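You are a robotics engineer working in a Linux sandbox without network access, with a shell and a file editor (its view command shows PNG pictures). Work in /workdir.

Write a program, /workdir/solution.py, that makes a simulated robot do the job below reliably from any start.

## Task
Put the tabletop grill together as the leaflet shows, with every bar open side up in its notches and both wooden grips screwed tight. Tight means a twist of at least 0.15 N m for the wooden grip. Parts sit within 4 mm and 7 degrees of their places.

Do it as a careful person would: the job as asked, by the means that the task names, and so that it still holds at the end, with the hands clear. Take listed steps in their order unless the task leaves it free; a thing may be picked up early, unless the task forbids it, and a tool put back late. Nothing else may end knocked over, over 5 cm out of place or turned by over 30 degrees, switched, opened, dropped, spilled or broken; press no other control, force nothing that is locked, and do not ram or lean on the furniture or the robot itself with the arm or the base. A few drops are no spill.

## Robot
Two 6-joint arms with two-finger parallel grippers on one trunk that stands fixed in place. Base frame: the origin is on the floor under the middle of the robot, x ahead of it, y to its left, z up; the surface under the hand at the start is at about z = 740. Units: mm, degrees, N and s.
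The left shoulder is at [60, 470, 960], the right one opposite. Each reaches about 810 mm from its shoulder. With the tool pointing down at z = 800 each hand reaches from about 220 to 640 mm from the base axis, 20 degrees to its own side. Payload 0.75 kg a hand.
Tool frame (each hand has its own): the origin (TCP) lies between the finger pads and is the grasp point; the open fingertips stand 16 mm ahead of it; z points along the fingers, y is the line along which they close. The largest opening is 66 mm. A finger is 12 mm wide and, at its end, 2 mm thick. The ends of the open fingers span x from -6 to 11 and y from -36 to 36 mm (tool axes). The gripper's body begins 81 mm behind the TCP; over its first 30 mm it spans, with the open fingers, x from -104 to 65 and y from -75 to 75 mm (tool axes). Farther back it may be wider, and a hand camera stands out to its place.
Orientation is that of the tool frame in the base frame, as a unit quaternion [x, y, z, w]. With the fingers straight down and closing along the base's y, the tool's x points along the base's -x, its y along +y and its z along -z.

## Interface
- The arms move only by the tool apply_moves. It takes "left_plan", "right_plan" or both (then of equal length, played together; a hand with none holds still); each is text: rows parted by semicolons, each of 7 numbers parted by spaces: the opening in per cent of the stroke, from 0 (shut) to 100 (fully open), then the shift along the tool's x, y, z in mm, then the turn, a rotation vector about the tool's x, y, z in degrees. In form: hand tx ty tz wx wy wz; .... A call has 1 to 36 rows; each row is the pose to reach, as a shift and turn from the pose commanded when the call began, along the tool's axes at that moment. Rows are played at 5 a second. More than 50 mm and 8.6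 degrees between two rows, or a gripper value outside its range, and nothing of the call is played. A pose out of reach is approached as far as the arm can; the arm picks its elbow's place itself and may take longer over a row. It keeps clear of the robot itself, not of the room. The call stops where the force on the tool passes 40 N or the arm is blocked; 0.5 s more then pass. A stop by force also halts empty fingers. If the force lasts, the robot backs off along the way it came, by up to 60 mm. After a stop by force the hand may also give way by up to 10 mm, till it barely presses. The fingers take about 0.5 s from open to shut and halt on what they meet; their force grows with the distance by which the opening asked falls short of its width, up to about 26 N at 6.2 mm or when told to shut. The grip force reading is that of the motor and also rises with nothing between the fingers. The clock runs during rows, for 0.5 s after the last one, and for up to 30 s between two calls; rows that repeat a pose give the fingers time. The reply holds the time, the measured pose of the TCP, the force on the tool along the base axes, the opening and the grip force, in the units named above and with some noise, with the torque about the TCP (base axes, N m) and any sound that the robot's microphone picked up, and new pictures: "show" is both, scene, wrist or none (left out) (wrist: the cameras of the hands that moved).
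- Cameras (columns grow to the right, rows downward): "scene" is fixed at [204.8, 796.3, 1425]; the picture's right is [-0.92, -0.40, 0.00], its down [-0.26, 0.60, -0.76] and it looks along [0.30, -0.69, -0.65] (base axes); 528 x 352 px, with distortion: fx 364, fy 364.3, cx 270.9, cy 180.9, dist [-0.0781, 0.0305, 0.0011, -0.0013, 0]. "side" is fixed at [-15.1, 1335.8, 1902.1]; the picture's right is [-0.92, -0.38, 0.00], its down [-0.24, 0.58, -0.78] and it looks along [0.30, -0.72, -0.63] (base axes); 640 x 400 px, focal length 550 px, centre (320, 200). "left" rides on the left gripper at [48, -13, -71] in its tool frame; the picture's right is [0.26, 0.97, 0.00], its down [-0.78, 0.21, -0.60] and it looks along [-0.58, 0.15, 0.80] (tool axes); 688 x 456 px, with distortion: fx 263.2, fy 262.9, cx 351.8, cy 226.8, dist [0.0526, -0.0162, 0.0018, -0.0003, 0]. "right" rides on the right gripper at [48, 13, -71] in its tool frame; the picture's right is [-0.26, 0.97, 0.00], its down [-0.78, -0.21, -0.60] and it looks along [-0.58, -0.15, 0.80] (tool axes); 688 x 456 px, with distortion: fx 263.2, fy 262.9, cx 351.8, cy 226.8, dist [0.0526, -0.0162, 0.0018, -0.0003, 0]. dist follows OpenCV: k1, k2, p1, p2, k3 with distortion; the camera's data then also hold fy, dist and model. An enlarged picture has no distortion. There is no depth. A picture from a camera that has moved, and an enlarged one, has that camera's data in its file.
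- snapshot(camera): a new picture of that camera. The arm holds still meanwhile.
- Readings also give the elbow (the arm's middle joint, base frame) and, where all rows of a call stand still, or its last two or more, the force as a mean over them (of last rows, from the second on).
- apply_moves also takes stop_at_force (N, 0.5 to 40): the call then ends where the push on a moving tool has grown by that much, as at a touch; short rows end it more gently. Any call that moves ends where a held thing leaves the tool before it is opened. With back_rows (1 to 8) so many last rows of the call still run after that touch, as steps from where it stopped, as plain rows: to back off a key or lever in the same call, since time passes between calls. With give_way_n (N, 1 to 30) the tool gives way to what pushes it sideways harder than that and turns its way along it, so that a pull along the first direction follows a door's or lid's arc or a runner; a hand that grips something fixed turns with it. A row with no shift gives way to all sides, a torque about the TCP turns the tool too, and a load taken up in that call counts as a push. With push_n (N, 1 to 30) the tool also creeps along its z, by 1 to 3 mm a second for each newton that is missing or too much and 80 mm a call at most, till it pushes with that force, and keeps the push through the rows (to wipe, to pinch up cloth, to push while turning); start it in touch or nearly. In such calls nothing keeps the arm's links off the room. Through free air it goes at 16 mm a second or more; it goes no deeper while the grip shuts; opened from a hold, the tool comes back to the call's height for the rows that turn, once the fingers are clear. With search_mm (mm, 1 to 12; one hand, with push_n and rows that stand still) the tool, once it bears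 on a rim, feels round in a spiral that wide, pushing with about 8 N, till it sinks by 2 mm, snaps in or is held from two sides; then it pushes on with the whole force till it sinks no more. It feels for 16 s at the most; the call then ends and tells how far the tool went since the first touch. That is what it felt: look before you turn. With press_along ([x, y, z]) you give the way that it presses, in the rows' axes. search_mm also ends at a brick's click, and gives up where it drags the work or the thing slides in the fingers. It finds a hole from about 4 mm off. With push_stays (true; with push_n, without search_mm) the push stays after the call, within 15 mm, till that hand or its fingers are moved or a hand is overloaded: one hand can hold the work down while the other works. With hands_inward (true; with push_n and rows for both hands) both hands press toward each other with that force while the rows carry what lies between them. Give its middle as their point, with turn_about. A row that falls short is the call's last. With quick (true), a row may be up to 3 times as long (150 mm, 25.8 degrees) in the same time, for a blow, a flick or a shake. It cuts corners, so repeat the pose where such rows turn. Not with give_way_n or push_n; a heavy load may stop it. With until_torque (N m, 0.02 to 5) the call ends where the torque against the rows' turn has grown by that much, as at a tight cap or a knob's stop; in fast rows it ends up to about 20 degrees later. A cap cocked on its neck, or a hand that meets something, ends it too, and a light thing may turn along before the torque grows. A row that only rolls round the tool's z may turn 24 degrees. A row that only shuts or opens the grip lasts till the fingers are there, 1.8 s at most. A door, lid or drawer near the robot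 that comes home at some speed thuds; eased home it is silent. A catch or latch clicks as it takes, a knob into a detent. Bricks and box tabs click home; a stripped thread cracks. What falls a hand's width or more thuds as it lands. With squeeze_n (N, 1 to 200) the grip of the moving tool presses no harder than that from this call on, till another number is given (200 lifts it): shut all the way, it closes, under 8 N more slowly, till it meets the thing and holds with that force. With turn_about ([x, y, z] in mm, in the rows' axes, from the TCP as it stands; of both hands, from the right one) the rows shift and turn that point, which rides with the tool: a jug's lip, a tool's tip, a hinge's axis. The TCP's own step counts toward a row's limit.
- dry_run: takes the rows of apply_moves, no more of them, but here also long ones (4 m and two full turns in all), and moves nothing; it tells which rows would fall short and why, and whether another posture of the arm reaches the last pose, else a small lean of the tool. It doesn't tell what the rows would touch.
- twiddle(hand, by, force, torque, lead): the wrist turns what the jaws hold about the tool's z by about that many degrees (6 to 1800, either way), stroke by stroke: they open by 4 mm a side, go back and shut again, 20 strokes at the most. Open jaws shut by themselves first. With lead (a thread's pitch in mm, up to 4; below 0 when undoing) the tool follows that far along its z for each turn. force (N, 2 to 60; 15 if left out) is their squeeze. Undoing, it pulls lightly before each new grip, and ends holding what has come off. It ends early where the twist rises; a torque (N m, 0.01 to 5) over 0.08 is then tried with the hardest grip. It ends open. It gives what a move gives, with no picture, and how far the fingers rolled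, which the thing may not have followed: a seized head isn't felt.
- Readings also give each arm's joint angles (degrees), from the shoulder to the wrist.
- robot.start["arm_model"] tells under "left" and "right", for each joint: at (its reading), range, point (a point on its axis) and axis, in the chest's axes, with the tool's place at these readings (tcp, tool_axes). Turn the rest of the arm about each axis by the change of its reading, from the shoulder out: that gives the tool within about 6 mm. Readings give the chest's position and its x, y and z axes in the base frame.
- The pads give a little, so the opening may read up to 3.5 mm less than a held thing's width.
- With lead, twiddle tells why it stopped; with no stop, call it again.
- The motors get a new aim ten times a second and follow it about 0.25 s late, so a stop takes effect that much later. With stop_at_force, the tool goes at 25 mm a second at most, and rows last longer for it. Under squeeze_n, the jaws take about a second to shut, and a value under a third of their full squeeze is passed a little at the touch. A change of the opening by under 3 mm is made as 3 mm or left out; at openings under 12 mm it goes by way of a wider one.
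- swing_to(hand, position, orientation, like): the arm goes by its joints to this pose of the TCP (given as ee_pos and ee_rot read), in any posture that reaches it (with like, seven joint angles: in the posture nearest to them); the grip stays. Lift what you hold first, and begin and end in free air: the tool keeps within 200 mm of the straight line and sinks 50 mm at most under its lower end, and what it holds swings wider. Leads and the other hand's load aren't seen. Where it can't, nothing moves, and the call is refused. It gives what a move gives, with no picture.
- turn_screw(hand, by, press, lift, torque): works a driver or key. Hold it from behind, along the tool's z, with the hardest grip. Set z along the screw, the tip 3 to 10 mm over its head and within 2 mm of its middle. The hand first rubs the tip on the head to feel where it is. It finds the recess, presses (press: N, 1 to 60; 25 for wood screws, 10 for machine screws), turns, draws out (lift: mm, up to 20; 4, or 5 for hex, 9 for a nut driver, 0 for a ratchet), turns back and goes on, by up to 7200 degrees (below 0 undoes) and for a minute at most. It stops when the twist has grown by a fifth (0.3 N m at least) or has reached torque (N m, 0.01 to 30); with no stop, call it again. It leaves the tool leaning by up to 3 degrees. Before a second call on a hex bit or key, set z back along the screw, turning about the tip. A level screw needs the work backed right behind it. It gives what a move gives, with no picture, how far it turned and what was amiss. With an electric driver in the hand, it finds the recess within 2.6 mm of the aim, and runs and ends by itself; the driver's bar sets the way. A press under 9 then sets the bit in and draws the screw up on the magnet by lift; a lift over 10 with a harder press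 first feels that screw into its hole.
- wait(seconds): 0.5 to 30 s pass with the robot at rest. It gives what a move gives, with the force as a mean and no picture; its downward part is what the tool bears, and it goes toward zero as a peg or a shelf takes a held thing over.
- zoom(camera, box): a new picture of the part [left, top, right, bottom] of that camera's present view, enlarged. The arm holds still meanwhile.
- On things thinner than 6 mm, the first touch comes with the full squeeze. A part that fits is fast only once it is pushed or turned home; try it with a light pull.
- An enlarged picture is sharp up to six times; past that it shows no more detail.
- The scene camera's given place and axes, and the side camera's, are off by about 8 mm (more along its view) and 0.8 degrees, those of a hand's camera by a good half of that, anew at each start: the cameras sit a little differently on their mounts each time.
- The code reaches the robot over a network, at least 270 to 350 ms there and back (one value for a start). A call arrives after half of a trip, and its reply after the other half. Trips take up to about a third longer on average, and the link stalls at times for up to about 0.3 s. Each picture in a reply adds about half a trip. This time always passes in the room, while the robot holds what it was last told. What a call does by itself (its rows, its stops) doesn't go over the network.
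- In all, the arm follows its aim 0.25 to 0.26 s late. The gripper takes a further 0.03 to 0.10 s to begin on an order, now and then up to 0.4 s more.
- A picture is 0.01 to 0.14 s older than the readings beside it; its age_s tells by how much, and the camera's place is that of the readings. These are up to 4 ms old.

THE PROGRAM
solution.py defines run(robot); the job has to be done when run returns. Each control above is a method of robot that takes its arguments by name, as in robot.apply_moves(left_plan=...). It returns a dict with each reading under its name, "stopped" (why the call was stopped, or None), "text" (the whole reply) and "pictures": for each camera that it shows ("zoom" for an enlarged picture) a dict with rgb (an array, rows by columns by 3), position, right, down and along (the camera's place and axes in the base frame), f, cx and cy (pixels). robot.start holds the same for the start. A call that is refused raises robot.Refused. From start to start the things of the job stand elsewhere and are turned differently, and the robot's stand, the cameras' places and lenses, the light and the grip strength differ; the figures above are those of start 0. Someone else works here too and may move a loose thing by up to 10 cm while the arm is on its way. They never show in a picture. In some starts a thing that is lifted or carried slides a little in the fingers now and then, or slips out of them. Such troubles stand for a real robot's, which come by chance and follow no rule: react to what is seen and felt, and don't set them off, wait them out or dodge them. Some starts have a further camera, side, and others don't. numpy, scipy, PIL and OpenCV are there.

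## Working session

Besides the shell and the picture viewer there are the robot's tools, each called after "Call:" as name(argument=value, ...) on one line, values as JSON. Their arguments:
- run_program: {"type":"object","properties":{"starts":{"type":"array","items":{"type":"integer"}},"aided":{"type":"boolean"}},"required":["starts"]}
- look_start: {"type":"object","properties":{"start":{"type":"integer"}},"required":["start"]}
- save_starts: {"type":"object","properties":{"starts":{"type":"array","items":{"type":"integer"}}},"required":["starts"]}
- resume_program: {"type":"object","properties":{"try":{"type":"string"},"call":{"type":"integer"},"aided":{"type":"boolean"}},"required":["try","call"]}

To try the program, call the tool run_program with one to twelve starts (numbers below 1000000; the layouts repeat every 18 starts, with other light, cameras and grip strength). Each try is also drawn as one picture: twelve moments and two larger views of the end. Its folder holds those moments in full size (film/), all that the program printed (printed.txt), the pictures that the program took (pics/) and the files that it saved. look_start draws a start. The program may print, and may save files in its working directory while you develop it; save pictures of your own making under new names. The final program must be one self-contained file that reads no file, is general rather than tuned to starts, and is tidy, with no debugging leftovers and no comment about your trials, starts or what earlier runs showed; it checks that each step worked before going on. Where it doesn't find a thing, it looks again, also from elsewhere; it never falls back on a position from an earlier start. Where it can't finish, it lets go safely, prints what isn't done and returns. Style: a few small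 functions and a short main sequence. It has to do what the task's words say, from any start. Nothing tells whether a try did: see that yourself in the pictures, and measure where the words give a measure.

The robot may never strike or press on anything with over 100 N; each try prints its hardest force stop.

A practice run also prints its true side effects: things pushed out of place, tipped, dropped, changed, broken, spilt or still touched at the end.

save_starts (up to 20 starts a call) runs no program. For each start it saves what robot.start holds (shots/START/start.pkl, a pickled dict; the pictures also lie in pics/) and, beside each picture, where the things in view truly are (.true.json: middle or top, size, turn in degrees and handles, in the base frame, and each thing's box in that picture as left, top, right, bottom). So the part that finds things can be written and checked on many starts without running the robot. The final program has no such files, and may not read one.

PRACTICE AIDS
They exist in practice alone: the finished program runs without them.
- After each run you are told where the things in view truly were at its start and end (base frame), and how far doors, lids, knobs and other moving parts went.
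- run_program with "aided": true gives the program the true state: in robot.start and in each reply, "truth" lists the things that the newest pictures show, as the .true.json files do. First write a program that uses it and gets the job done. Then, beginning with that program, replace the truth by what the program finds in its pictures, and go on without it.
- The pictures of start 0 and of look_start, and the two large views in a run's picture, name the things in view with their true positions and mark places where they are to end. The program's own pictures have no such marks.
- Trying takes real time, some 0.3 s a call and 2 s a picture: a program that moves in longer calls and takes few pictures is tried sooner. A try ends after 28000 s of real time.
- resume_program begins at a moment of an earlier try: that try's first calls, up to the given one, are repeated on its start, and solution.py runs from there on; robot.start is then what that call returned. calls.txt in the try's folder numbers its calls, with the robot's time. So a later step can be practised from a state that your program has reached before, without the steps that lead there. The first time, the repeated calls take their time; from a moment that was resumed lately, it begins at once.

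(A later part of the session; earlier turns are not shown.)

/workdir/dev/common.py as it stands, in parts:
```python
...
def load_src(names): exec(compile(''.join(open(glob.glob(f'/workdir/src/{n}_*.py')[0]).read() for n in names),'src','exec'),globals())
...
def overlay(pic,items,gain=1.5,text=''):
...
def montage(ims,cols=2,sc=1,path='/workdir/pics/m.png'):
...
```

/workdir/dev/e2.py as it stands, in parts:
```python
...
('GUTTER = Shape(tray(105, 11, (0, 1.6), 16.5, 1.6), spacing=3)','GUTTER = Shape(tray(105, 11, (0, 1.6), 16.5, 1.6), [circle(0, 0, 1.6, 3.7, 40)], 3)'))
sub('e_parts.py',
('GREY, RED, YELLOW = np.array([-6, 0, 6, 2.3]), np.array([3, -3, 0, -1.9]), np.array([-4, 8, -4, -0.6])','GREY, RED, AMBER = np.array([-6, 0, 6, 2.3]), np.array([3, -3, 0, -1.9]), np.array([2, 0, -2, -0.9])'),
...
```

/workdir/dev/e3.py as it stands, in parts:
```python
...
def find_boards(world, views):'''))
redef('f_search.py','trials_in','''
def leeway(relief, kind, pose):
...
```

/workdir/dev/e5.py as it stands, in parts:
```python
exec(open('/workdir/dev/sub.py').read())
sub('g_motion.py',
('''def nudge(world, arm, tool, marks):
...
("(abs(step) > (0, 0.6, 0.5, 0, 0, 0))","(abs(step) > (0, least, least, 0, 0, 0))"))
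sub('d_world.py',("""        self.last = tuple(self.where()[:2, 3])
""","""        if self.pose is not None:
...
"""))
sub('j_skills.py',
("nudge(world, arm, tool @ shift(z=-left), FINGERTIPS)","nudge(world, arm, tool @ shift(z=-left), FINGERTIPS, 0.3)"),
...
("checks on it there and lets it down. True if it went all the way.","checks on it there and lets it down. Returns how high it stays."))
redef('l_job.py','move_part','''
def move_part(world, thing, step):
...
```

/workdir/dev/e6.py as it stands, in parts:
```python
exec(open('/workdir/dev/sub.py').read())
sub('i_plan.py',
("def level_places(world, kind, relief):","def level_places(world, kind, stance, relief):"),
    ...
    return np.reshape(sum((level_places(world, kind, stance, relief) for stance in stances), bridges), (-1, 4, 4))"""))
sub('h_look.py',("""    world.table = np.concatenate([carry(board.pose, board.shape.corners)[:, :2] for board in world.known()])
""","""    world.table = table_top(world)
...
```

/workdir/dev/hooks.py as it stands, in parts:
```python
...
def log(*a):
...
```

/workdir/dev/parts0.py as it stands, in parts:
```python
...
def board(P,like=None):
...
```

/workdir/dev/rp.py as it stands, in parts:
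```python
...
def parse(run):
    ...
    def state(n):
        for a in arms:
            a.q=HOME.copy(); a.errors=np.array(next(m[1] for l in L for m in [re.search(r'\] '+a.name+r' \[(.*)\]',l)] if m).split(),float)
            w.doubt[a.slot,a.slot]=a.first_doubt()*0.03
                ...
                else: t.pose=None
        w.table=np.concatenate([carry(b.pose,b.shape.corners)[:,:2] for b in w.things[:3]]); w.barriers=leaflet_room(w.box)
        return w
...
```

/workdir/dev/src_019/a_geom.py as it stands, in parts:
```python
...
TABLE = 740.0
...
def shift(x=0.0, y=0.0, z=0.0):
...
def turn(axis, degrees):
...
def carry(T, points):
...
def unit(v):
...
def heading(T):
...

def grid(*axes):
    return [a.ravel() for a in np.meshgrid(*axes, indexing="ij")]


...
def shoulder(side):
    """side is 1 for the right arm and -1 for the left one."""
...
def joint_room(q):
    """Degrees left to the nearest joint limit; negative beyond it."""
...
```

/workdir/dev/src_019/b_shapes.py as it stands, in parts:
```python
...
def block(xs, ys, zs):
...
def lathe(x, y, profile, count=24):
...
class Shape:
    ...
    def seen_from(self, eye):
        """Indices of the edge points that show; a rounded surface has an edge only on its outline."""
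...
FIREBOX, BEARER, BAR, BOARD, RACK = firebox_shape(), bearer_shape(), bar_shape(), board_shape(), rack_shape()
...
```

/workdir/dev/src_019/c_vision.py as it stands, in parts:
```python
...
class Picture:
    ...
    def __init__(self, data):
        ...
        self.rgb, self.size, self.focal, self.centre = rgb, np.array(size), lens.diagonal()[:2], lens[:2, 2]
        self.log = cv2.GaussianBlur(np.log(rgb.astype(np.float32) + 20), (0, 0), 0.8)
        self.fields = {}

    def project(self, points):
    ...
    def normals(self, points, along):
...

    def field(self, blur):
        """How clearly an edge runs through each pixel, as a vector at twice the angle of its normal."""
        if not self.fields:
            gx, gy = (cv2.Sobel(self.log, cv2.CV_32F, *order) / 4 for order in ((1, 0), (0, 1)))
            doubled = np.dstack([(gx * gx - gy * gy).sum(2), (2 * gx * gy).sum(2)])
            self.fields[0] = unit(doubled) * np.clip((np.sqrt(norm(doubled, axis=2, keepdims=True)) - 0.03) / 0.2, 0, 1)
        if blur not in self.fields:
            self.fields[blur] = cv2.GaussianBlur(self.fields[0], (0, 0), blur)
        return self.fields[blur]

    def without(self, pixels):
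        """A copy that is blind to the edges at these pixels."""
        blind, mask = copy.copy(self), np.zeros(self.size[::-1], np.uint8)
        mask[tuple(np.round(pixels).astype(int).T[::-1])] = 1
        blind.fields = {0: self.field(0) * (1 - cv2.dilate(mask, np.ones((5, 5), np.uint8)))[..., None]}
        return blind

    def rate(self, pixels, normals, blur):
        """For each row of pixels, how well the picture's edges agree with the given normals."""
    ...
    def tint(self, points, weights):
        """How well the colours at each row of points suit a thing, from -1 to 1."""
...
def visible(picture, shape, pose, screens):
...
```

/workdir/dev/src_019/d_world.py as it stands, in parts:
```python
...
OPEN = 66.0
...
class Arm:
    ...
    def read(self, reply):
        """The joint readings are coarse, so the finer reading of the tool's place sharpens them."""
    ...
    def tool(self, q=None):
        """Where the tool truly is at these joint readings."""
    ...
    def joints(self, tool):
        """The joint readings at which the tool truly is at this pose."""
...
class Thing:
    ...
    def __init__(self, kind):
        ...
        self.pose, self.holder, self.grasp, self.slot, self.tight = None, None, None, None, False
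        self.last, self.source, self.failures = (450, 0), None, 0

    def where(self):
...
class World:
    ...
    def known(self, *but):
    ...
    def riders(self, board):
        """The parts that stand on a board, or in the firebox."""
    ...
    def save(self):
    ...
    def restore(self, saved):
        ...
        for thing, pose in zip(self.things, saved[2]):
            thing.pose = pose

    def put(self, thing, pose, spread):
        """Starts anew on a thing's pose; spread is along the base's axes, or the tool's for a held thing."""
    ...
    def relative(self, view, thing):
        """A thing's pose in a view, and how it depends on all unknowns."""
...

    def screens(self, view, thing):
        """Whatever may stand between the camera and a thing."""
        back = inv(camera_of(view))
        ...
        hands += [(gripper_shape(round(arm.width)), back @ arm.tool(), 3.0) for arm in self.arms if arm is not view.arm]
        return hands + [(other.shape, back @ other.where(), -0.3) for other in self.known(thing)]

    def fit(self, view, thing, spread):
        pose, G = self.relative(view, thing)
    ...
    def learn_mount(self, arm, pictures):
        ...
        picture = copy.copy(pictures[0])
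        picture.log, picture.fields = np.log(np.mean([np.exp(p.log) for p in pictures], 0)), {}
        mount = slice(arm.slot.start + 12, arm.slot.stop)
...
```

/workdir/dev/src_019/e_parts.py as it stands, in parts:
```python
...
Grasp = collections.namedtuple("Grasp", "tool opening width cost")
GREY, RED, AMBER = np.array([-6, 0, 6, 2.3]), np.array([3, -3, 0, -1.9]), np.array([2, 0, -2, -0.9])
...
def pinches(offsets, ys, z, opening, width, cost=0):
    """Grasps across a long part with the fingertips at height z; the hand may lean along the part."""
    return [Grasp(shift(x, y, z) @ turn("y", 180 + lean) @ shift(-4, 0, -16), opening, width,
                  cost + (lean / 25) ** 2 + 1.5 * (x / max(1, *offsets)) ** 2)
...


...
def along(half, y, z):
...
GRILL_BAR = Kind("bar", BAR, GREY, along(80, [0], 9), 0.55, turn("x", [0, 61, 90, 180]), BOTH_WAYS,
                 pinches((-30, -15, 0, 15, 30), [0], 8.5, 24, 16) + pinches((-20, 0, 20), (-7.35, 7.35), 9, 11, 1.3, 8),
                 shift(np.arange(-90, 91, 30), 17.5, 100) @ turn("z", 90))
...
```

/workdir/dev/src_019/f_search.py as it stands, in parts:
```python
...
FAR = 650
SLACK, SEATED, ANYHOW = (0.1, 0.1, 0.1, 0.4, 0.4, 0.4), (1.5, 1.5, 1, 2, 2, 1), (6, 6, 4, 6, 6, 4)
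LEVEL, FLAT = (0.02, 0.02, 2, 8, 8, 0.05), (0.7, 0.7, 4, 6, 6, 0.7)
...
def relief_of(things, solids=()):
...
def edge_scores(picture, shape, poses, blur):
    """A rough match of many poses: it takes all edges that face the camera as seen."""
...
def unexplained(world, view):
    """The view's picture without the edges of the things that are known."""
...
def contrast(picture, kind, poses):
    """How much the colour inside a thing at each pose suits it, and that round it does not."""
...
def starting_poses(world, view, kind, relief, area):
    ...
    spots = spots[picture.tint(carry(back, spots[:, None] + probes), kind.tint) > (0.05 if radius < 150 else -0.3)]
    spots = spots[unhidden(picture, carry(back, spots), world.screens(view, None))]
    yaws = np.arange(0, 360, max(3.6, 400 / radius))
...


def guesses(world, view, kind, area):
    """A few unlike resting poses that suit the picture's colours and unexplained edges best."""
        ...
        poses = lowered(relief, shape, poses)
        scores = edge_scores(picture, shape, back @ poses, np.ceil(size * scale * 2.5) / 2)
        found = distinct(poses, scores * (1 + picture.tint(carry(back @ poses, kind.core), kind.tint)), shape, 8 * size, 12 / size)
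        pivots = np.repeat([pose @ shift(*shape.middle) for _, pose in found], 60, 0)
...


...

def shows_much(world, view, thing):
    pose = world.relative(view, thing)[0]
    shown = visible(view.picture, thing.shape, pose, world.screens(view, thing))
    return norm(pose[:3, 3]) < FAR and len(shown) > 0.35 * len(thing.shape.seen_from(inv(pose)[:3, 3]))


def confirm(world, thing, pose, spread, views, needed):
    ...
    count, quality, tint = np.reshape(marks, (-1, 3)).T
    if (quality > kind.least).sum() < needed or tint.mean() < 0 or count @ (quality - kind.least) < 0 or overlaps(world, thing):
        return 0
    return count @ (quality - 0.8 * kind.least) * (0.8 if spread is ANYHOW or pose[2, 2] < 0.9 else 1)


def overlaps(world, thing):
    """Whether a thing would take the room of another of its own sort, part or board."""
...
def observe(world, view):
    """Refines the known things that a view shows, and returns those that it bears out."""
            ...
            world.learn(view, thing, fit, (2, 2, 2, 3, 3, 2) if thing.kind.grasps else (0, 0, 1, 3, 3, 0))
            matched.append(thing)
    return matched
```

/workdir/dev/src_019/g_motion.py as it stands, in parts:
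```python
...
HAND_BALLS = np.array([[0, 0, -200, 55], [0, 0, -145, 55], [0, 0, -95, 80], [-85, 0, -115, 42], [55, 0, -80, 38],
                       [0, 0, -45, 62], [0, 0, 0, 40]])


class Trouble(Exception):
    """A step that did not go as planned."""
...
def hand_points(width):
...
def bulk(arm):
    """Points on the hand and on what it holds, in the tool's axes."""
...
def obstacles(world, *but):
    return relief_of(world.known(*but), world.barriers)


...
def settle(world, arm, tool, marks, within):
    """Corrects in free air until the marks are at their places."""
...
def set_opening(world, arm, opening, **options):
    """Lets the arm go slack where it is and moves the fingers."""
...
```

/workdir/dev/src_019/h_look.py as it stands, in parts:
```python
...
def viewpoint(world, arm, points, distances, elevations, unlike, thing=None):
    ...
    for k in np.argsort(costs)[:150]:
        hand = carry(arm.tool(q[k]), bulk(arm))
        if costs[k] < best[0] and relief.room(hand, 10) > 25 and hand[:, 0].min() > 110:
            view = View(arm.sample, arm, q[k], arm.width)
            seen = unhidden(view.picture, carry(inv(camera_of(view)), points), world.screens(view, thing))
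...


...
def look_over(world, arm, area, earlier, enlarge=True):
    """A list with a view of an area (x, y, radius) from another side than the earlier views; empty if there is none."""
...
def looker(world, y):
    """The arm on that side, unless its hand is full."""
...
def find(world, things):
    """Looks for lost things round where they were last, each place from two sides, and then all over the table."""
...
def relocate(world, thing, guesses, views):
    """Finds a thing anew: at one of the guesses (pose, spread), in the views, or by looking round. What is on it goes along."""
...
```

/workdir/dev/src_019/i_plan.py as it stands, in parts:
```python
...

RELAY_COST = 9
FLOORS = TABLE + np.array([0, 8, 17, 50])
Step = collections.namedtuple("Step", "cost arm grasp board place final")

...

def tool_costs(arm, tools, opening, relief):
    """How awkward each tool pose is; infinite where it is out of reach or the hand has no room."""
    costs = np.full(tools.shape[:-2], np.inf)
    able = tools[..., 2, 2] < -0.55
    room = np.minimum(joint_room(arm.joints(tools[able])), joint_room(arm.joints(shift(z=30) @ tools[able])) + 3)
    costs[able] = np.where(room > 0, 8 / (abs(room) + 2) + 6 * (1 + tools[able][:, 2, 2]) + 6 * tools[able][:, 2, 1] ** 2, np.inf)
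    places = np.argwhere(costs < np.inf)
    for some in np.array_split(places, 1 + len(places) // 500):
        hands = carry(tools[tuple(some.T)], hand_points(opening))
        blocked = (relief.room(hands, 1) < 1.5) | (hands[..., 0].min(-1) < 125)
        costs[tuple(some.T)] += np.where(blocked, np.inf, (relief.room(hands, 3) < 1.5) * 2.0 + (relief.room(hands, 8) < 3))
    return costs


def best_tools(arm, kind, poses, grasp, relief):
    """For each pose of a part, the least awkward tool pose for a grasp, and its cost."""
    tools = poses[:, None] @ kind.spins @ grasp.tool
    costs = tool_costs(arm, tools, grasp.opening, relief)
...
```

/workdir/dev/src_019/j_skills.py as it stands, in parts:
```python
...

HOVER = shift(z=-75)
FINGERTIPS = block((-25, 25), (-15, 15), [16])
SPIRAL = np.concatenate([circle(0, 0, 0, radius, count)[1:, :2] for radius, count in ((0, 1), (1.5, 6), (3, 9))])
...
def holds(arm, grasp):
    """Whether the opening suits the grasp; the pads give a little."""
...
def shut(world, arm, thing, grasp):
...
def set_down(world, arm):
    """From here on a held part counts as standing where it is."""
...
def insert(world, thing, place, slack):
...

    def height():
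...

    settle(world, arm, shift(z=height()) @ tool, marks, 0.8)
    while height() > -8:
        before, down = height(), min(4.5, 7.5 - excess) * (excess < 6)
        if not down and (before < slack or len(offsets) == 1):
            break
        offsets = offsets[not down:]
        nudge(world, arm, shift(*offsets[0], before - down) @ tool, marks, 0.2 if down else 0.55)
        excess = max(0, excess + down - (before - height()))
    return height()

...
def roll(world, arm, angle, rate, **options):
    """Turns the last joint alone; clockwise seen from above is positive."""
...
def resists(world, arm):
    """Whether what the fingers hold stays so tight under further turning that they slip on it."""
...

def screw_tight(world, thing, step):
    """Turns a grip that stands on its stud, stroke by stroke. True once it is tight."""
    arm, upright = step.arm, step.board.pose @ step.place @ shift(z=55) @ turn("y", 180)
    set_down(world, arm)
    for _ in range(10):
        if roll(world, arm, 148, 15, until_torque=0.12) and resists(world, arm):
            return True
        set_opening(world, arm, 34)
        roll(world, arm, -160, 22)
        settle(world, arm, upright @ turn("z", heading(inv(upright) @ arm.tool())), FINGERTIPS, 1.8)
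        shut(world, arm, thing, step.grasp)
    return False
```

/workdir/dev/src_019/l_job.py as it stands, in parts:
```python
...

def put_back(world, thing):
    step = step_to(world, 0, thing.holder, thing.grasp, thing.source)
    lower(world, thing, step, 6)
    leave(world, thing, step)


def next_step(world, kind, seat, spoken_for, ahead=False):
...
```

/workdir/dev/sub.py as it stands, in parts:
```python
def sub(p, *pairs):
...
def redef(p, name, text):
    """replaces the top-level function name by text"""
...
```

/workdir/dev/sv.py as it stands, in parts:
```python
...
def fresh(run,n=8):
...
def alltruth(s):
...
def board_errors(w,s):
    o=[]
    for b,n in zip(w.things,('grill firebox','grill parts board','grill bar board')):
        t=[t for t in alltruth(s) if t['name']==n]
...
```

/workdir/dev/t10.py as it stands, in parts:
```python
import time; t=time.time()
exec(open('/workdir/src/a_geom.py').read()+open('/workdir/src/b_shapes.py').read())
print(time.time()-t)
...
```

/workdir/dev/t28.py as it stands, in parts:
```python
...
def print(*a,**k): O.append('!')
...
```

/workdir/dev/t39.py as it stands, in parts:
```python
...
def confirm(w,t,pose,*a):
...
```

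```bash
cd /workdir; cp -r src dev/src_020; cat > /tmp/p1.py <<'E'
exec(open('/workdir/dev/sub.py').read())
# memory
sub('c_vision.py',
("""        self.log = cv2.GaussianBlur(np.log(rgb.astype(np.float32) + 20), (0, 0), 0.8)
        self.fields = {}
""","""        self.log, self.blind = cv2.GaussianBlur(np.log(rgb.astype(np.float32) + 20), (0, 0), 0.8), 0
"""),
("""    def field(self, blur):""","""    @functools.lru_cache(24)
    def field(self, blur):"""),
("""        if not self.fields:
            gx, gy = (cv2.Sobel(self.log, cv2.CV_32F, *order) / 4 for order in ((1, 0), (0, 1)))
            doubled = np.dstack([(gx * gx - gy * gy).sum(2), (2 * gx * gy).sum(2)])
            self.fields[0] = unit(doubled) * np.clip((np.sqrt(norm(doubled, axis=2, keepdims=True)) - 0.03) / 0.2, 0, 1)
        if blur not in self.fields:
            self.fields[blur] = cv2.GaussianBlur(self.fields[0], (0, 0), blur)
        return self.fields[blur]
""","""        if blur:
            return cv2.GaussianBlur(self.field(0), (0, 0), blur)
        gx, gy = (cv2.Sobel(self.log, cv2.CV_32F, *order) / 4 for order in ((1, 0), (0, 1)))
        doubled = np.dstack([(gx * gx - gy * gy).sum(2), (2 * gx * gy).sum(2)]) * (1 - self.blind)
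        return unit(doubled) * np.clip((np.sqrt(norm(doubled, axis=2, keepdims=True)) - 0.03) / 0.2, 0, 1)
"""),
("""        blind, mask = copy.copy(self), np.zeros(self.size[::-1], np.uint8)
        mask[tuple(np.round(pixels).astype(int).T[::-1])] = 1
        blind.fields = {0: self.field(0) * (1 - cv2.dilate(mask, np.ones((5, 5), np.uint8)))[..., None]}
        return blind
""","""        picture, mask = copy.copy(self), np.zeros(self.size[::-1], np.uint8)
        mask[tuple(np.round(pixels).astype(int).T[::-1])] = 1
        picture.blind = cv2.dilate(mask, np.ones((5, 5), np.uint8))[..., None]
        return picture
"""))
sub('d_world.py',
("picture.log, picture.fields = np.log(np.mean([np.exp(p.log) for p in pictures], 0)), {}","picture.log = np.log(np.mean([np.exp(p.log) for p in pictures], 0))"))
sub('f_search.py',
("        scores = edge_scores(picture, shape, back @ poses, np.ceil(size * scale * 2.5) / 2)\n",
 "        scores = np.concatenate([edge_scores(picture, shape, some, np.ceil(size * scale * 2.5) / 2) for some in batches(back @ poses)])\n"))
sub('a_geom.py',
("""def grid(*axes):""","""def batches(rows):
    return np.array_split(rows, 1 + len(rows) // 300)


def grid(*axes):"""))
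# robot body
sub('g_motion.py',
("""                       [0, 0, -45, 62], [0, 0, 0, 40]])
""","""                       [0, 0, -45, 62], [0, 0, 0, 40]])
TRUNK = [block((0, 183), (-585, 585), (TABLE, 848))] + [lathe(*shoulder(side)[:2], [(radius, TABLE), (radius, top)])
                                                        for side in (-1, 1) for radius, top in ((115, 920), (75, 1100))]
"""),
("return relief_of(world.known(*but), world.barriers)","return relief_of(world.known(*but), TRUNK + world.barriers)"))
sub('h_look.py',
("""        hand = carry(arm.tool(q[k]), bulk(arm))
        if costs[k] < best[0] and relief.room(hand, 10) > 25 and hand[:, 0].min() > 110:
""","""        if costs[k] < best[0] and relief.room(carry(arm.tool(q[k]), bulk(arm)), 10) > 25:
"""))
redef('i_plan.py','tool_costs','''
def tool_costs(arm, tools, opening, relief):
    """How awkward each tool pose is; infinite where it is out of reach or the hand has no room.
    A stretched arm cannot make fine moves."""
    costs = np.full(tools.shape[:-2], np.inf)
    able = tools[tools[..., 2, 2] < -0.55]
    q, lifted, drawn = (arm.joints(T) for T in (able, shift(z=30) @ able, able @ HOVER))
    room = np.min([joint_room(q), joint_room(lifted) + 3, joint_room(drawn) + 3], 0)
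    awkward = 8 / (abs(room) + 2) + (np.maximum(0, 52 - q[:, 2]) / 6) ** 2 + 6 * (1 + able[:, 2, 2] + able[:, 2, 1] ** 2)
    costs[tools[..., 2, 2] < -0.55] = np.where(room > 0, awkward, np.inf)
    for some in batches(np.argwhere(costs < np.inf)):
        hands = carry(tools[tuple(some.T)], hand_points(opening))
        drawn = carry(tools[tuple(some.T)] @ HOVER, hand_points(OPEN)[::8])
        blocked = (relief.room(hands, 1) < 1.5) | (relief.room(drawn, 3) < 1.5)
        costs[tuple(some.T)] += np.where(blocked, np.inf, (relief.room(hands, 3) < 1.5) * 2.0 + (relief.room(hands, 8) < 3))
    return costs
''')
sub('i_plan.py',("RELAY_COST = 9\n","RELAY_COST = 9\nHOVER = shift(z=-75)\n"))
sub('j_skills.py',("HOVER = shift(z=-75)\n",""))
# pinches: the lower corner of a leaning fingertip
sub('e_parts.py',
('''with the fingertips at height z; the hand may lean along the part."""
    return [Grasp(shift(x, y, z) @ turn("y", 180 + lean)''','''with the fingertips down to height z; the hand may lean along the part."""
    return [Grasp(shift(x, y, z + abs(lean) / 14) @ turn("y", 180 + lean)'''),
("(-7.35, 7.35), 9, 11, 1.3, 8)","(-7.35, 7.35), 9.5, 11, 1.3, 8)"))
# insert: any free movement shows that the part does not bear
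sub('j_skills.py',
("""    while height() > -8:
        before, down = height(), min(4.5, 7.5 - excess) * (excess < 6)
        if not down and (before < slack or len(offsets) == 1):
""","""    for _ in range(40):
        before, down = height(), min(4.5, 7.5 - excess) * (excess < 6)
        if before < -8 or not down and (before < slack or len(offsets) == 1):
"""),
("excess = max(0, excess + down - (before - height()))","excess = max(0, excess + down - abs(before - height()))"))
redef('j_skills.py','screw_tight','''
def screw_tight(world, thing, step):
    """Turns a grip that stands on its stud, stroke by stroke. True once it is tight."""
    arm, upright = step.arm, step.board.pose @ step.place @ shift(z=54) @ turn("y", 180)
    set_down(world, arm)
    for _ in range(10):
        tight = roll(world, arm, 148, 15, until_torque=0.12) and holds(arm, step.grasp) and resists(world, arm)
        if not holds(arm, step.grasp):
            raise Trouble("the fingers have slid off the wooden grip")
        if tight:
            return True
        set_opening(world, arm, 34)
        if reason := roll(world, arm, -160, 22):
            raise Trouble(reason)
        settle(world, arm, upright @ turn("z", heading(inv(upright) @ arm.tool())), FINGERTIPS, 1.8)
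        shut(world, arm, thing, step.grasp)
    return False
''')
E
python3 /tmp/p1.py; dev/mk.sh dev/hooks.py; grep -n "fields" -r src dev/hooks.py; grep -h "bar14\|bar8" runs/020_start39/log.txt | grep -E "VERIFY|verified|FOUND" ; grep -E "VERIFY|verified" runs/020_start{39,51}/log.txt | head -30; dev/lg.sh 020_start39 20 50 220 | grep -v "  move"
```

```text
1939 solution.py
[  38   106] VERIFY bar14 [ 536.68 -239.54  767.5 ] 1.0
[  44   123] FOUND bar8 c=[510.9 363.4 761.9] yaw=173.4 tilt=1.1
[  44   123] FOUND bar14 c=[ 526.2 -230.7  771.1] yaw=-1.9 tilt=65.1
runs/020_start39/log.txt:[  29    84] VERIFY pan3 [ 464.43 -355.27  749.24] 1.0
runs/020_start39/log.txt:[  32    91] verified True c=[ 465.  -355.1  767.9] yaw=-40.9 tilt=0.3
runs/020_start39/log.txt:[  32    91] VERIFY cup4 [ 607.26 -312.02  747.97] 1.0
runs/020_start39/log.txt:[  35    97] verified True c=[ 607.1 -312.1  765.4] yaw=-14.8 tilt=0.1
runs/020_start39/log.txt:[  35    97] VERIFY gutter5 [ 539.56 -228.56  759.07] -0.0
runs/020_start39/log.txt:[  38   106] verified True c=[ 541.1 -235.3  756.3] yaw=-1.7 tilt=0.3
runs/020_start39/log.txt:[  38   106] VERIFY bar14 [ 536.68 -239.54  767.5 ] 1.0
runs/020_start39/log.txt:[  41   116] verified True c=[ 526.2 -230.6  771.3] yaw=-1.9 tilt=65.0
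runs/020_start39/log.txt:[  41   116] VERIFY grip16 [ 717.33 -302.98  761.96] 0.06
runs/020_start39/log.txt:[  44   123] verified True c=[ 727.1 -276.3  754.1] yaw=86.6 tilt=90.0
runs/020_start39/log.txt:[ 659  1510] VERIFY grip15 [315.84  81.11 792.02] 1.0
runs/020_start39/log.txt:[ 662  1521] verified False lost
runs/020_start39/log.txt:[ 668  1537] VERIFY grip15 [ 355.68 -317.32  753.51] -0.0
runs/020_start39/log.txt:[ 671  1546] verified False lost
runs/020_start39/log.txt:[ 690  1604] VERIFY grip15 [ 725.69 -409.27  753.51] -0.0
runs/020_start39/log.txt:[ 693  1614] verified True c=[ 725.5 -384.7  753.7] yaw=81.0 tilt=89.9
runs/020_start51/log.txt:[  29    84] VERIFY pan3 [ 361.25 -444.53  748.17] 1.0
runs/020_start51/log.txt:[  32    92] verified True c=[ 361.7 -444.8  767.6] yaw=-3.3 tilt=0.4
runs/020_start51/log.txt:[  32    92] VERIFY cup4 [ 520.7  -408.82  747.97] 1.0
runs/020_start51/log.txt:[  35   101] verified True c=[ 520.2 -407.7  765.4] yaw=172.0 tilt=0.0
runs/020_start51/log.txt:[  35   101] VERIFY gutter5 [ 448.48 -337.57  748.  ] 1.0
runs/020_start51/log.txt:[  39   115] verified True c=[ 448.6 -337.1  756.5] yaw=-177.2 tilt=0.4
runs/020_start51/log.txt:[  39   115] VERIFY bar14 [ 459.37 -335.03  784.93] -1.0
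runs/020_start51/log.txt:[  42   130] verified False lost
runs/020_start51/log.txt:[  42   130] VERIFY grip16 [ 583.5  -450.5   760.03] -0.06
runs/020_start51/log.txt:[  45   140] verified True c=[ 578.7 -476.4  758.2] yaw=86.9 tilt=94.2
runs/020_start51/log.txt:[  48   149] VERIFY bar14 [ 426.27 -329.76  772.31] 0.43
runs/020_start51/log.txt:[  51   158] verified True c=[ 441.6 -340.7  778.8] yaw=-177.4 tilt=178.3
runs/020_start51/log.txt:[ 125   321] VERIFY grip15 [ 528.88 -410.11  796.77] 0.02
runs/020_start51/log.txt:[ 128   330] verified False lost
[  26    49]   hunt firebox0 24 c=[616.1  81.  787.5] yaw=-90.5 tilt=0.0
[  26    49]   hunt board1 24 c=[ 541.1 -249.   762.5] yaw=-1.9 tilt=0.0
[  26    49]   hunt rack2 18 c=[517.8 424.3 756. ] yaw=173.5 tilt=0.0
[  26    49]   hunt rack2 24 c=[517.3 421.9 751. ] yaw=173.4 tilt=0.0
[  26    49]   hunt bearer6 2 c=[ 544.2 -154.4  766.4] yaw=-1.9 tilt=0.2
[  26    49]   hunt bearer7 1 c=[ 542.9 -192.4  766.2] yaw=-1.9 tilt=0.4
[  26    49]   hunt bar8 7 c=[511.  364.1 761.5] yaw=173.3 tilt=1.2
[  26    49]   hunt bar9 6 c=[513.9 392.8 759.2] yaw=173.5 tilt=0.7
[  26    49]   hunt bar10 5 c=[507.1 333.7 761.2] yaw=173.5 tilt=1.0
[  26    49]   hunt bar11 4 c=[520.2 450.6 762.6] yaw=173.5 tilt=2.1
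[  26    49]   hunt bar12 3 c=[517.  422.7 759.6] yaw=173.6 tilt=0.2
[  26    49]   hunt bar13 2 c=[523.7 480.1 760.6] yaw=173.3 tilt=1.0
[  26    49]   hunt bar14 1 lost
[  26    49]   hunt grip15 2 c=[ 662.9 -338.6  773.8] yaw=-1.9 tilt=0.1
[  26    49]   hunt grip16 1 lost
[  26    49] FIND pan3 (np.float64(540.8798247751818), np.float64(-248.37118024828908))
[  26    49] FIND cup4 (np.float64(540.8798247751818), np.float64(-248.37118024828908))
[  26    49] FIND gutter5 (np.float64(540.8798247751818), np.float64(-248.37118024828908))
[  26    49] FIND bar14 (np.float64(516.8662337884116), np.float64(420.7698903047558))
[  26    49] FIND grip16 (np.float64(540.2090653205934), np.float64(-249.28393705496887))
[  29    84]   see 29 right f459 firebox0:281/0.93/0.6 board1:242/0.89/0.8 bearer6:245/0.93/0.1 bearer7:218/0.96/0.1 grip15:91/0.98/0.1
[  29    84]   hunt pan3 1 lost
[  29    84]   hunt cup4 1 lost
[  29    84]   hunt gutter5 1 lost
[  29    84]   hunt bar14 8 lost
[  29    84]   hunt grip16 3 lost
[  29    84]   hunt pan3 1 c=[ 464.7 -355.1  768. ] yaw=139.1 tilt=1.1
[  29    84] VERIFY pan3 [ 464.43 -355.27  749.24] 1.0
[  32    91]   see 32 right f529 board1:168/0.56/0.4 bearer6:142/0.70/1.4 bearer7:202/0.88/1.0
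[  32    91]   hunt pan3 4 c=[ 465.  -355.1  767.9] yaw=-40.9 tilt=0.3
[  32    91] verified True c=[ 465.  -355.1  767.9] yaw=-40.9 tilt=0.3
[  32    91]   hunt cup4 3 c=[ 607.3 -312.   765. ] yaw=-15.1 tilt=0.1
[  32    91] VERIFY cup4 [ 607.26 -312.02  747.97] 1.0
[  35    97]   see 35 right f651 board1:57/0.63/1.2 bearer6:42/0.93/0.6 bearer7:117/0.95/0.2 grip15:51/0.78/0.3
[  35    97]   hunt cup4 8 c=[ 607.1 -312.1  765.4] yaw=-14.8 tilt=0.1
[  35    97] verified True c=[ 607.1 -312.1  765.4] yaw=-14.8 tilt=0.1
[  35    97]   hunt gutter5 3 c=[ 539.3 -236.8  759. ] yaw=-2.0 tilt=90.2
[  35    97] VERIFY gutter5 [ 539.56 -228.56  759.07] -0.0
[  38   106]   see 38 right f484 firebox0:206/0.92/0.8 board1:75/1.00/0.3 pan3:243/0.85/0.1 cup4:144/0.94/0.2 bearer6:200/0.98/0.2 bearer7:227/0.97/0.2 grip15:76/1.00/0.3
[  38   106]   hunt gutter5 8 c=[ 541.1 -235.3  756.3] yaw=-1.7 tilt=0.3
[  38   106] verified True c=[ 541.1 -235.3  756.3] yaw=-1.7 tilt=0.3
[  38   106]   hunt bar14 3 c=[ 536.9 -239.8  774.1] yaw=-1.7 tilt=3.3
[  38   106] VERIFY bar14 [ 536.68 -239.54  767.5 ] 1.0
[  41   116]   see 41 right f492 firebox0:58/0.79/0.1 board1:218/1.00/0.4 pan3:324/0.93/0.1 cup4:158/0.77/0.1 gutter5:435/0.94/0.4 bearer6:226/0.95/0.2 bearer7:253/0.93/0.1 grip15:88/0.95/0.2
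[  41   116]   hunt bar14 12 c=[ 526.2 -230.6  771.3] yaw=-1.9 tilt=65.0
[  41   116] verified True c=[ 526.2 -230.6  771.3] yaw=-1.9 tilt=65.0
[  41   116]   hunt grip16 3 c=[ 720.6 -278.2  763.5] yaw=85.2 tilt=86.5
[  41   116] VERIFY grip16 [ 717.33 -302.98  761.96] 0.06
[  44   123]   see 44 right f711 firebox0:49/0.92/0.6 board1:126/0.66/0.0 gutter5:47/0.96/0.1 bearer7:45/0.78/0.3
[  44   123]   hunt grip16 7 c=[ 727.1 -276.3  754.1] yaw=86.6 tilt=90.0
[  44   123] verified True c=[ 727.1 -276.3  754.1] yaw=86.6 tilt=90.0
[  44   123] FOUND firebox0 c=[617.9  83.8 787.5] yaw=-90.2 tilt=0.0
[  44   123] FOUND board1 c=[ 540.8 -249.6  749.7] yaw=-1.9 tilt=0.0
[  44   123] FOUND rack2 c=[516.9 420.8 751. ] yaw=173.4 tilt=0.0
[  44   123] FOUND pan3 c=[ 465.2 -355.3  767.6] yaw=-40.8 tilt=0.2
[  44   123] FOUND cup4 c=[ 607.2 -311.9  765.4] yaw=-14.8 tilt=0.2
[  44   123] FOUND gutter5 c=[ 541.4 -235.5  756.6] yaw=-1.8 tilt=0.3
[  44   123] FOUND bearer6 c=[ 544.  -155.5  766.7] yaw=-1.9 tilt=0.1
[  44   123] FOUND bearer7 c=[ 542.8 -193.5  766.8] yaw=-1.9 tilt=0.2
[  44   123] FOUND bar8 c=[510.9 363.4 761.9] yaw=173.4 tilt=1.1
[  44   123] FOUND bar9 c=[513.9 392.4 759.1] yaw=173.5 tilt=0.7
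[  44   123] FOUND bar10 c=[507.2 333.6 761.2] yaw=173.5 tilt=1.0
[  44   123] FOUND bar11 c=[520.3 450.4 762.9] yaw=173.5 tilt=2.1
[  44   123] FOUND bar12 c=[517.1 422.8 759.7] yaw=173.6 tilt=0.2
[  44   123] FOUND bar13 c=[523.7 480.2 760.5] yaw=173.3 tilt=1.0
[  44   123] FOUND bar14 c=[ 526.2 -230.7  771.1] yaw=-1.9 tilt=65.1
[  44   123] FOUND grip15 c=[ 663.4 -338.8  774.3] yaw=-1.9 tilt=0.2
[  44   123] FOUND grip16 c=[ 727.1 -276.3  754.1] yaw=86.6 tilt=90.0
[  44   123] left [-1.26  0.08 -0.07  3.47 -0.24  1.62 -0.04 -0.03  0.    0.58 -1.2   0.32  0.16  0.04  0.03 -0.51 -1.    3.2 ]
[  44   123] right [-0.23 -0.15 -0.01  1.09 -1.98 -2.8  -0.02  0.15 -0.   -3.54 -3.61  0.71  0.27 -0.45 -0.54  2.06 -0.42  0.73]
[  44   123] DRAG [-75. -53.] [617.86  83.79] -90.2 to [589.39  89.67] -84.3
[  47   150]   see 47 left f275 firebox0:851/0.77/0.6 board1:125/0.65/0.1 pan3:438/0.76/0.5 cup4:131/0.69/0.1 gutter5!:64/0.20/0.2 bearer6:199/0.67/0.3 bearer7:178/0.68/0.2 bar14!:252/0.25/0.0 grip15:82/0.68/0.1 grip16:9
[  49   156]     nudge left moved [-2.58 -2.44 -0.54] err [-1.43 -1.15 -0.32] max 1.9 elbow 41 F [0.6, -0.4, 2.7]
[  50   158]     nudge left moved [-0.59  0.67 -2.56] err [-2.13 -0.48 -2.88] max 2.2 elbow 41 F [-14.3, 7.7, -0.3]
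```

```bash
cd /workdir/dev; sed -i 's/w.table=np.concatenate(\[carry(b.pose,b.shape.corners)\[:,:2\] for b in w.things\[:3\]\]);/w.table=np.concatenate([carry(b.pose,b.shape.corners)[:,:2] for b in w.things[:3] if b.pose is not None]);/' rp.py; cat > t41.py <<'E'
exec(open('common.py').read()); load_src('abcdefgh'); exec(open('rp.py').read())
np.set_printoptions(precision=2,suppress=True,linewidth=200)
def own(w,view,t):
    pose=w.relative(view,t)[0]; sh=visible(view.picture,t.shape,pose,w.screens(view,t)); P=carry(pose,t.shape.points[sh]); pic=view.picture
    p=t.pose; t.pose=None; bl=unexplained(w,view); t.pose=p
    px=pic.project(P)[None]; n=pic.normals(P,t.shape.along[sh]@pose[:3,:3].T)[None]
    return pic.rate(px,n,1)[0], bl.rate(px,n,1)[0]
ims=[]
for run,ns,c,yaw,tilt in (('020_start39',(38,41),(526.2,-230.7,771.1),-1.9,65),('020_start51',(48,51),(441.6,-340.7,778.8),-177.4,178.3)):
    calls,view,state=parse(run); w=state(ns[1]); V=[view(n) for n in ns]; t=w.things[14]; t.pose=None
    for v in V: observe(w,v)
    for sg in (1,-1):
        s=w.save(); e=confirm(w,t,shift(*c)@turn('z',yaw)@turn('x',sg*tilt)@shift(*-BAR.middle),ANYHOW,V,2)
        print(run,sg,e,[(f.count,round(f.quality,2),np.round(own(w,v,t),2)) for v in V for f in [w.fit(v,t,SLACK)]])
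        if sg==1 or e: ims+=[overlay(V[1].picture,[(BAR,w.relative(V[1],t)[0],w.screens(V[1],t))])]
        w.restore(s)
    for o in w.known():
        if o.kind.grasps: print('  ',o.kind.name,[(f.count,round(f.quality,2),np.round(own(w,v,o),2)) for v in V if shows_much(w,v,o) for f in [w.fit(v,o,SLACK)]])
montage(ims,2)
E
python3 t41.py
```

```text
020_start39 1 0 [(459, np.float32(0.82), array([0.76, 0.21], dtype=float32)), (404, np.float32(0.8), array([0.59, 0.2 ], dtype=float32))]
020_start39 -1 0 [(446, np.float32(0.67), array([0.71, 0.18], dtype=float32)), (312, np.float32(0.73), array([0.67, 0.28], dtype=float32))]
   coal pan [(243, np.float32(0.86), array([0.7 , 0.67], dtype=float32)), (323, np.float32(0.95), array([0.73, 0.69], dtype=float32))]
   grease cup [(144, np.float32(0.93), array([0.91, 0.91], dtype=float32)), (158, np.float32(0.77), array([0.85, 0.8 ], dtype=float32))]
   grease gutter [(426, np.float32(0.87), array([0.76, 0.76], dtype=float32)), (435, np.float32(0.93), array([0.72, 0.72], dtype=float32))]
   bearer [(200, np.float32(0.98), array([0.7 , 0.64], dtype=float32)), (220, np.float32(0.96), array([0.67, 0.67], dtype=float32))]
   bearer [(227, np.float32(0.97), array([0.68, 0.68], dtype=float32)), (253, np.float32(0.93), array([0.68, 0.67], dtype=float32))]
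   bar []
   bar []
   bar []
   bar []
   bar []
   bar []
   wooden grip [(76, np.float32(0.99), array([0.75, 0.75], dtype=float32)), (88, np.float32(0.95), array([0.57, 0.52], dtype=float32))]
020_start51 1 190.93846545791624 [(443, np.float32(0.83), array([0.54, 0.12], dtype=float32)), (435, np.float32(0.57), array([0.61, 0.26], dtype=float32))]
020_start51 -1 184.07021203804015 [(447, np.float32(0.84), array([0.54, 0.11], dtype=float32)), (427, np.float32(0.58), array([0.6 , 0.27], dtype=float32))]
   coal pan [(329, np.float32(0.84), array([0.78, 0.77], dtype=float32)), (329, np.float32(0.88), array([0.69, 0.68], dtype=float32))]
   grease cup [(155, np.float32(0.77), array([0.88, 0.83], dtype=float32)), (130, np.float32(1.0), array([0.93, 0.93], dtype=float32))]
   grease gutter [(439, np.float32(0.81), array([0.69, 0.69], dtype=float32)), (426, np.float32(0.88), array([0.75, 0.75], dtype=float32))]
   bearer [(230, np.float32(0.95), array([0.72, 0.56], dtype=float32)), (178, np.float32(0.96), array([0.73, 0.53], dtype=float32))]
   bearer [(242, np.float32(0.94), array([0.65, 0.63], dtype=float32)), (161, np.float32(0.95), array([0.62, 0.62], dtype=float32))]
   bar []
   bar []
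   bar []
   bar []
   bar []
   bar []
   wooden grip [(87, np.float32(0.9), array([0.53, 0.46], dtype=float32)), (68, np.float32(0.97), array([0.61, 0.61], dtype=float32))]
```

View /workdir/pics/m.png

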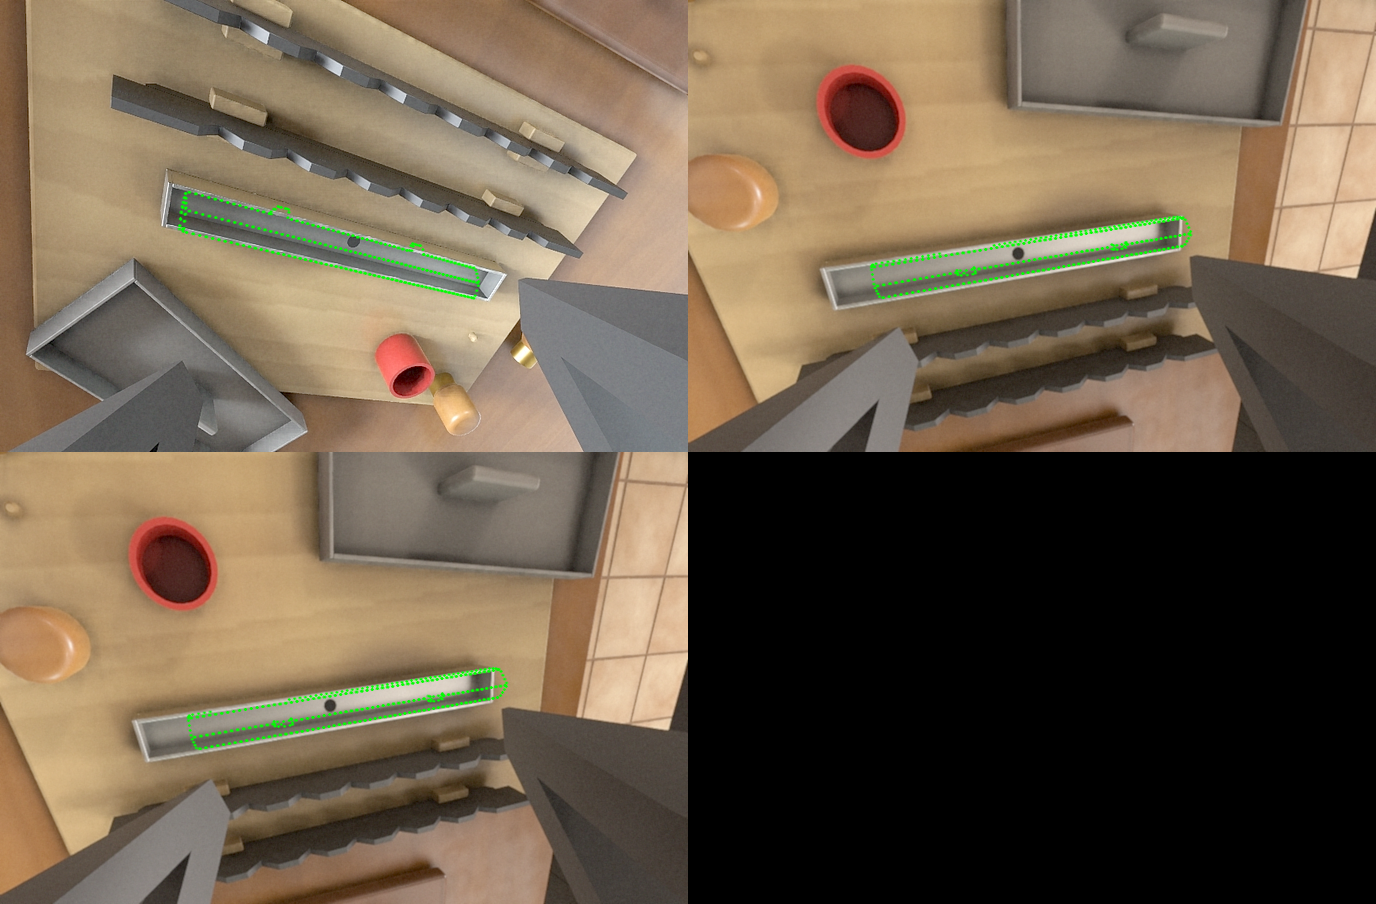

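```bash
cd /workdir; cat > /tmp/p2.py <<'E'
exec(open('/workdir/dev/sub.py').read())
sub('d_world.py',
('''    def screens(self, view, thing):
        """Whatever may stand between the camera and a thing."""''','''    def screens(self, view, *but):
        """Whatever may stand between the camera and a thing."""'''),
("for other in self.known(thing)]\n\n    def fit","for other in self.known(*but)]\n\n    def fit"),
("self.last, self.source, self.failures = (450, 0), None, 0","self.last, self.source, self.failures, self.misses = (450, 0), None, 0, 0"),
("        thing.pose = pose\n        self.doubt[thing.slot] =","        thing.pose, thing.misses = pose, 0\n        self.doubt[thing.slot] ="))
redef('f_search.py','unexplained','''
def edges_of(world, view, thing, *but):
    """The points and directions of a thing's edges that a view should show, in the camera's axes."""
    pose = world.relative(view, thing)[0]
    shown = visible(view.picture, thing.shape, pose, world.screens(view, thing, *but))
    return carry(pose, thing.shape.points[shown]), thing.shape.along[shown] @ pose[:3, :3].T


def unexplained(world, view, *but):
    """The view's picture without the edges of the things that are known."""
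    points = [np.zeros((0, 3))] + [edges_of(world, view, thing, *but)[0] for thing in world.known(*but)]
    return view.picture.without(view.picture.project(np.concatenate(points)))


def borrows(world, thing, views):
    """Whether most of the edges that speak for a thing belong to other things."""
    rates = np.zeros(2)
    for view in views:
        points, along = edges_of(world, view, thing)
        for k, picture in enumerate((view.picture, unexplained(world, view, thing)) if len(points) else ()):
            rates[k] += picture.rate(picture.project(points)[None], picture.normals(points, along)[None], 1)[0]
    return rates[1] < 0.45 * rates[0]
''')
redef('f_search.py','shows_much','''
def shows_much(world, view, thing):
    pose = world.relative(view, thing)[0]
    return norm(pose[:3, 3]) < FAR and len(edges_of(world, view, thing)[0]) > 0.35 * len(thing.shape.seen_from(inv(pose)[:3, 3]))
''')
sub('f_search.py',
("world.screens(view, None)","world.screens(view)"),
("""    if (quality > kind.least).sum() < needed or tint.mean() < 0 or count @ (quality - kind.least) < 0 or overlaps(world, thing):
        return 0
""","""    if (quality > kind.least).sum() < needed or tint.mean() < 0 or count @ (quality - kind.least) < 0:
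        return 0
    if overlaps(world, thing) or kind.grasps and spread is not SEATED and borrows(world, thing, views):
        return 0
"""),
("""            matched.append(thing)
    return matched""","""            matched.append(thing)
            thing.misses = 0
        elif fit and fit.count > 60 and shows_much(world, view, thing):
            thing.misses += 1
    return matched"""))
redef('h_look.py','inspect','''
def reexamine(world, thing, earlier):
    """Takes a close look at a thing that has not shown where it should, and looks for it if it is not there."""
    close = look_over(world, looker(world, thing.pose[1, 3]), (*thing.pose[:2, 3], min(170, thing.shape.radius + 25)), earlier)
    if close and thing not in observe(world, close[0]):
        relocate(world, thing, [(thing.pose, ANYHOW if thing.kind.grasps else LEVEL)], close)


def inspect(world):
    """Looks at the grill from two sides."""
    views, shown, matched = [], [], []
    for arm in world.arms:
        for view in look_over(world, arm, (*world.box.pose[:2, 3], 150), views):
            views.append(view)
            matched += observe(world, view)
            shown += [part for part in world.riders(world.box) if shows_much(world, view, part)]
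    for thing in [world.box] + world.riders(world.box):
        if thing not in matched and (thing in shown or thing is world.box):
            reexamine(world, thing, views)
''')
sub('l_job.py',
("""        put_back(world, thing)
    find(world, things)
""","""        put_back(world, thing)
    for thing in world.things:
        if thing.pose is not None and thing.misses > 2:
            reexamine(world, thing, [])
    find(world, things)
"""))
E
python3 /tmp/p2.py; dev/mk.sh dev/hooks.py; cd dev; cat > t42.py <<'E'
exec(open('sv.py').read())
w,views,s=fresh('020_start42'); tr=[t for t in alltruth(s) if t['name']=='grill parts board'][0]; print(tr['centre'],tr['yaw'])
b=w.board
for v in views:
    g=guesses(w,v,b.kind,(480,0,560)); print([(round(float(sc),2),p[:2,3].round().tolist(),round(heading(p))) for sc,p in g])
ims=[]
for yaw in (0,180):
  T=shift(*tr['centre'][:2],TABLE)@turn('z',tr['yaw']+yaw)
  for v in views:
    w.put(b,T,LEVEL); f=w.fit(v,b,SLACK); M=w.relative(v,b)[0]
    print(yaw,shows_much(w,v,b),f and (f.count,round(f.quality,2),v.picture.tint(carry(f.pose,b.kind.core)[None],GREY)),contrast(v.picture,b.kind,M[None]))
    if yaw==0: ims.append(overlay(v.picture,[(b.shape,M,w.screens(v,b))]))
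montage(ims,3,.66)
E
python3 t42.py
```

```text
1965 solution.py
[407.0, -352.0, 750.0] -92.0
[(0.58, [1007.0, 481.0], -159), (0.55, [1018.0, 486.0], -159), (0.53, [996.0, 476.0], -158)]
[(0.39, [732.0, -242.0], -59), (0.37, [725.0, -231.0], -59), (0.35, [718.0, -220.0], -59)]
[(0.45, [468.0, -130.0], -80), (0.4, [449.0, -134.0], 100), (0.39, [447.0, -154.0], 104)]
[(0.29, [33.0, 380.0], -1), (0.28, [357.0, 318.0], 179), (0.27, [-9.0, 375.0], -2)]
[(0.41, [484.0, -9.0], 8), (0.36, [490.0, -50.0], 8), (0.33, [492.0, -41.0], 11)]
[(0.46, [802.0, -224.0], -173), (0.43, [822.0, -372.0], 7), (0.41, [803.0, -218.0], -175)]
[(0.38, [408.0, -59.0], 9), (0.36, [426.0, -55.0], 10), (0.32, [392.0, -61.0], 9)]
[(0.32, [-115.0, -416.0], -173), (0.31, [-84.0, -413.0], -172), (0.29, [-98.0, -415.0], -171)]
0 False (61, np.float32(0.87), array([1.])) [0.62]
0 False None [0.21]
0 False (613, np.float32(0.41), array([-0.65])) [0.]
0 False None [0.]
0 False (159, np.float32(0.29), array([-0.19])) [-0.12]
0 True (314, np.float32(0.24), array([-0.71])) [-0.52]
0 True (296, np.float32(0.24), array([-0.5])) [-0.27]
0 True (525, np.float32(0.21), array([-1.])) [-0.72]
180 False (136, np.float32(0.45), array([0.26])) [0.09]
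180 False None [-0.]
180 False (519, np.float32(0.33), array([0.07])) [0.31]
180 False None [0.]
180 False (73, np.float32(0.45), array([0.])) [0.06]
180 False (267, np.float32(0.16), array([-0.12])) [0.07]
180 True (283, np.float32(0.36), array([-0.28])) [-0.32]
180 True (426, np.float32(0.2), array([0.08])) [0.3]
```

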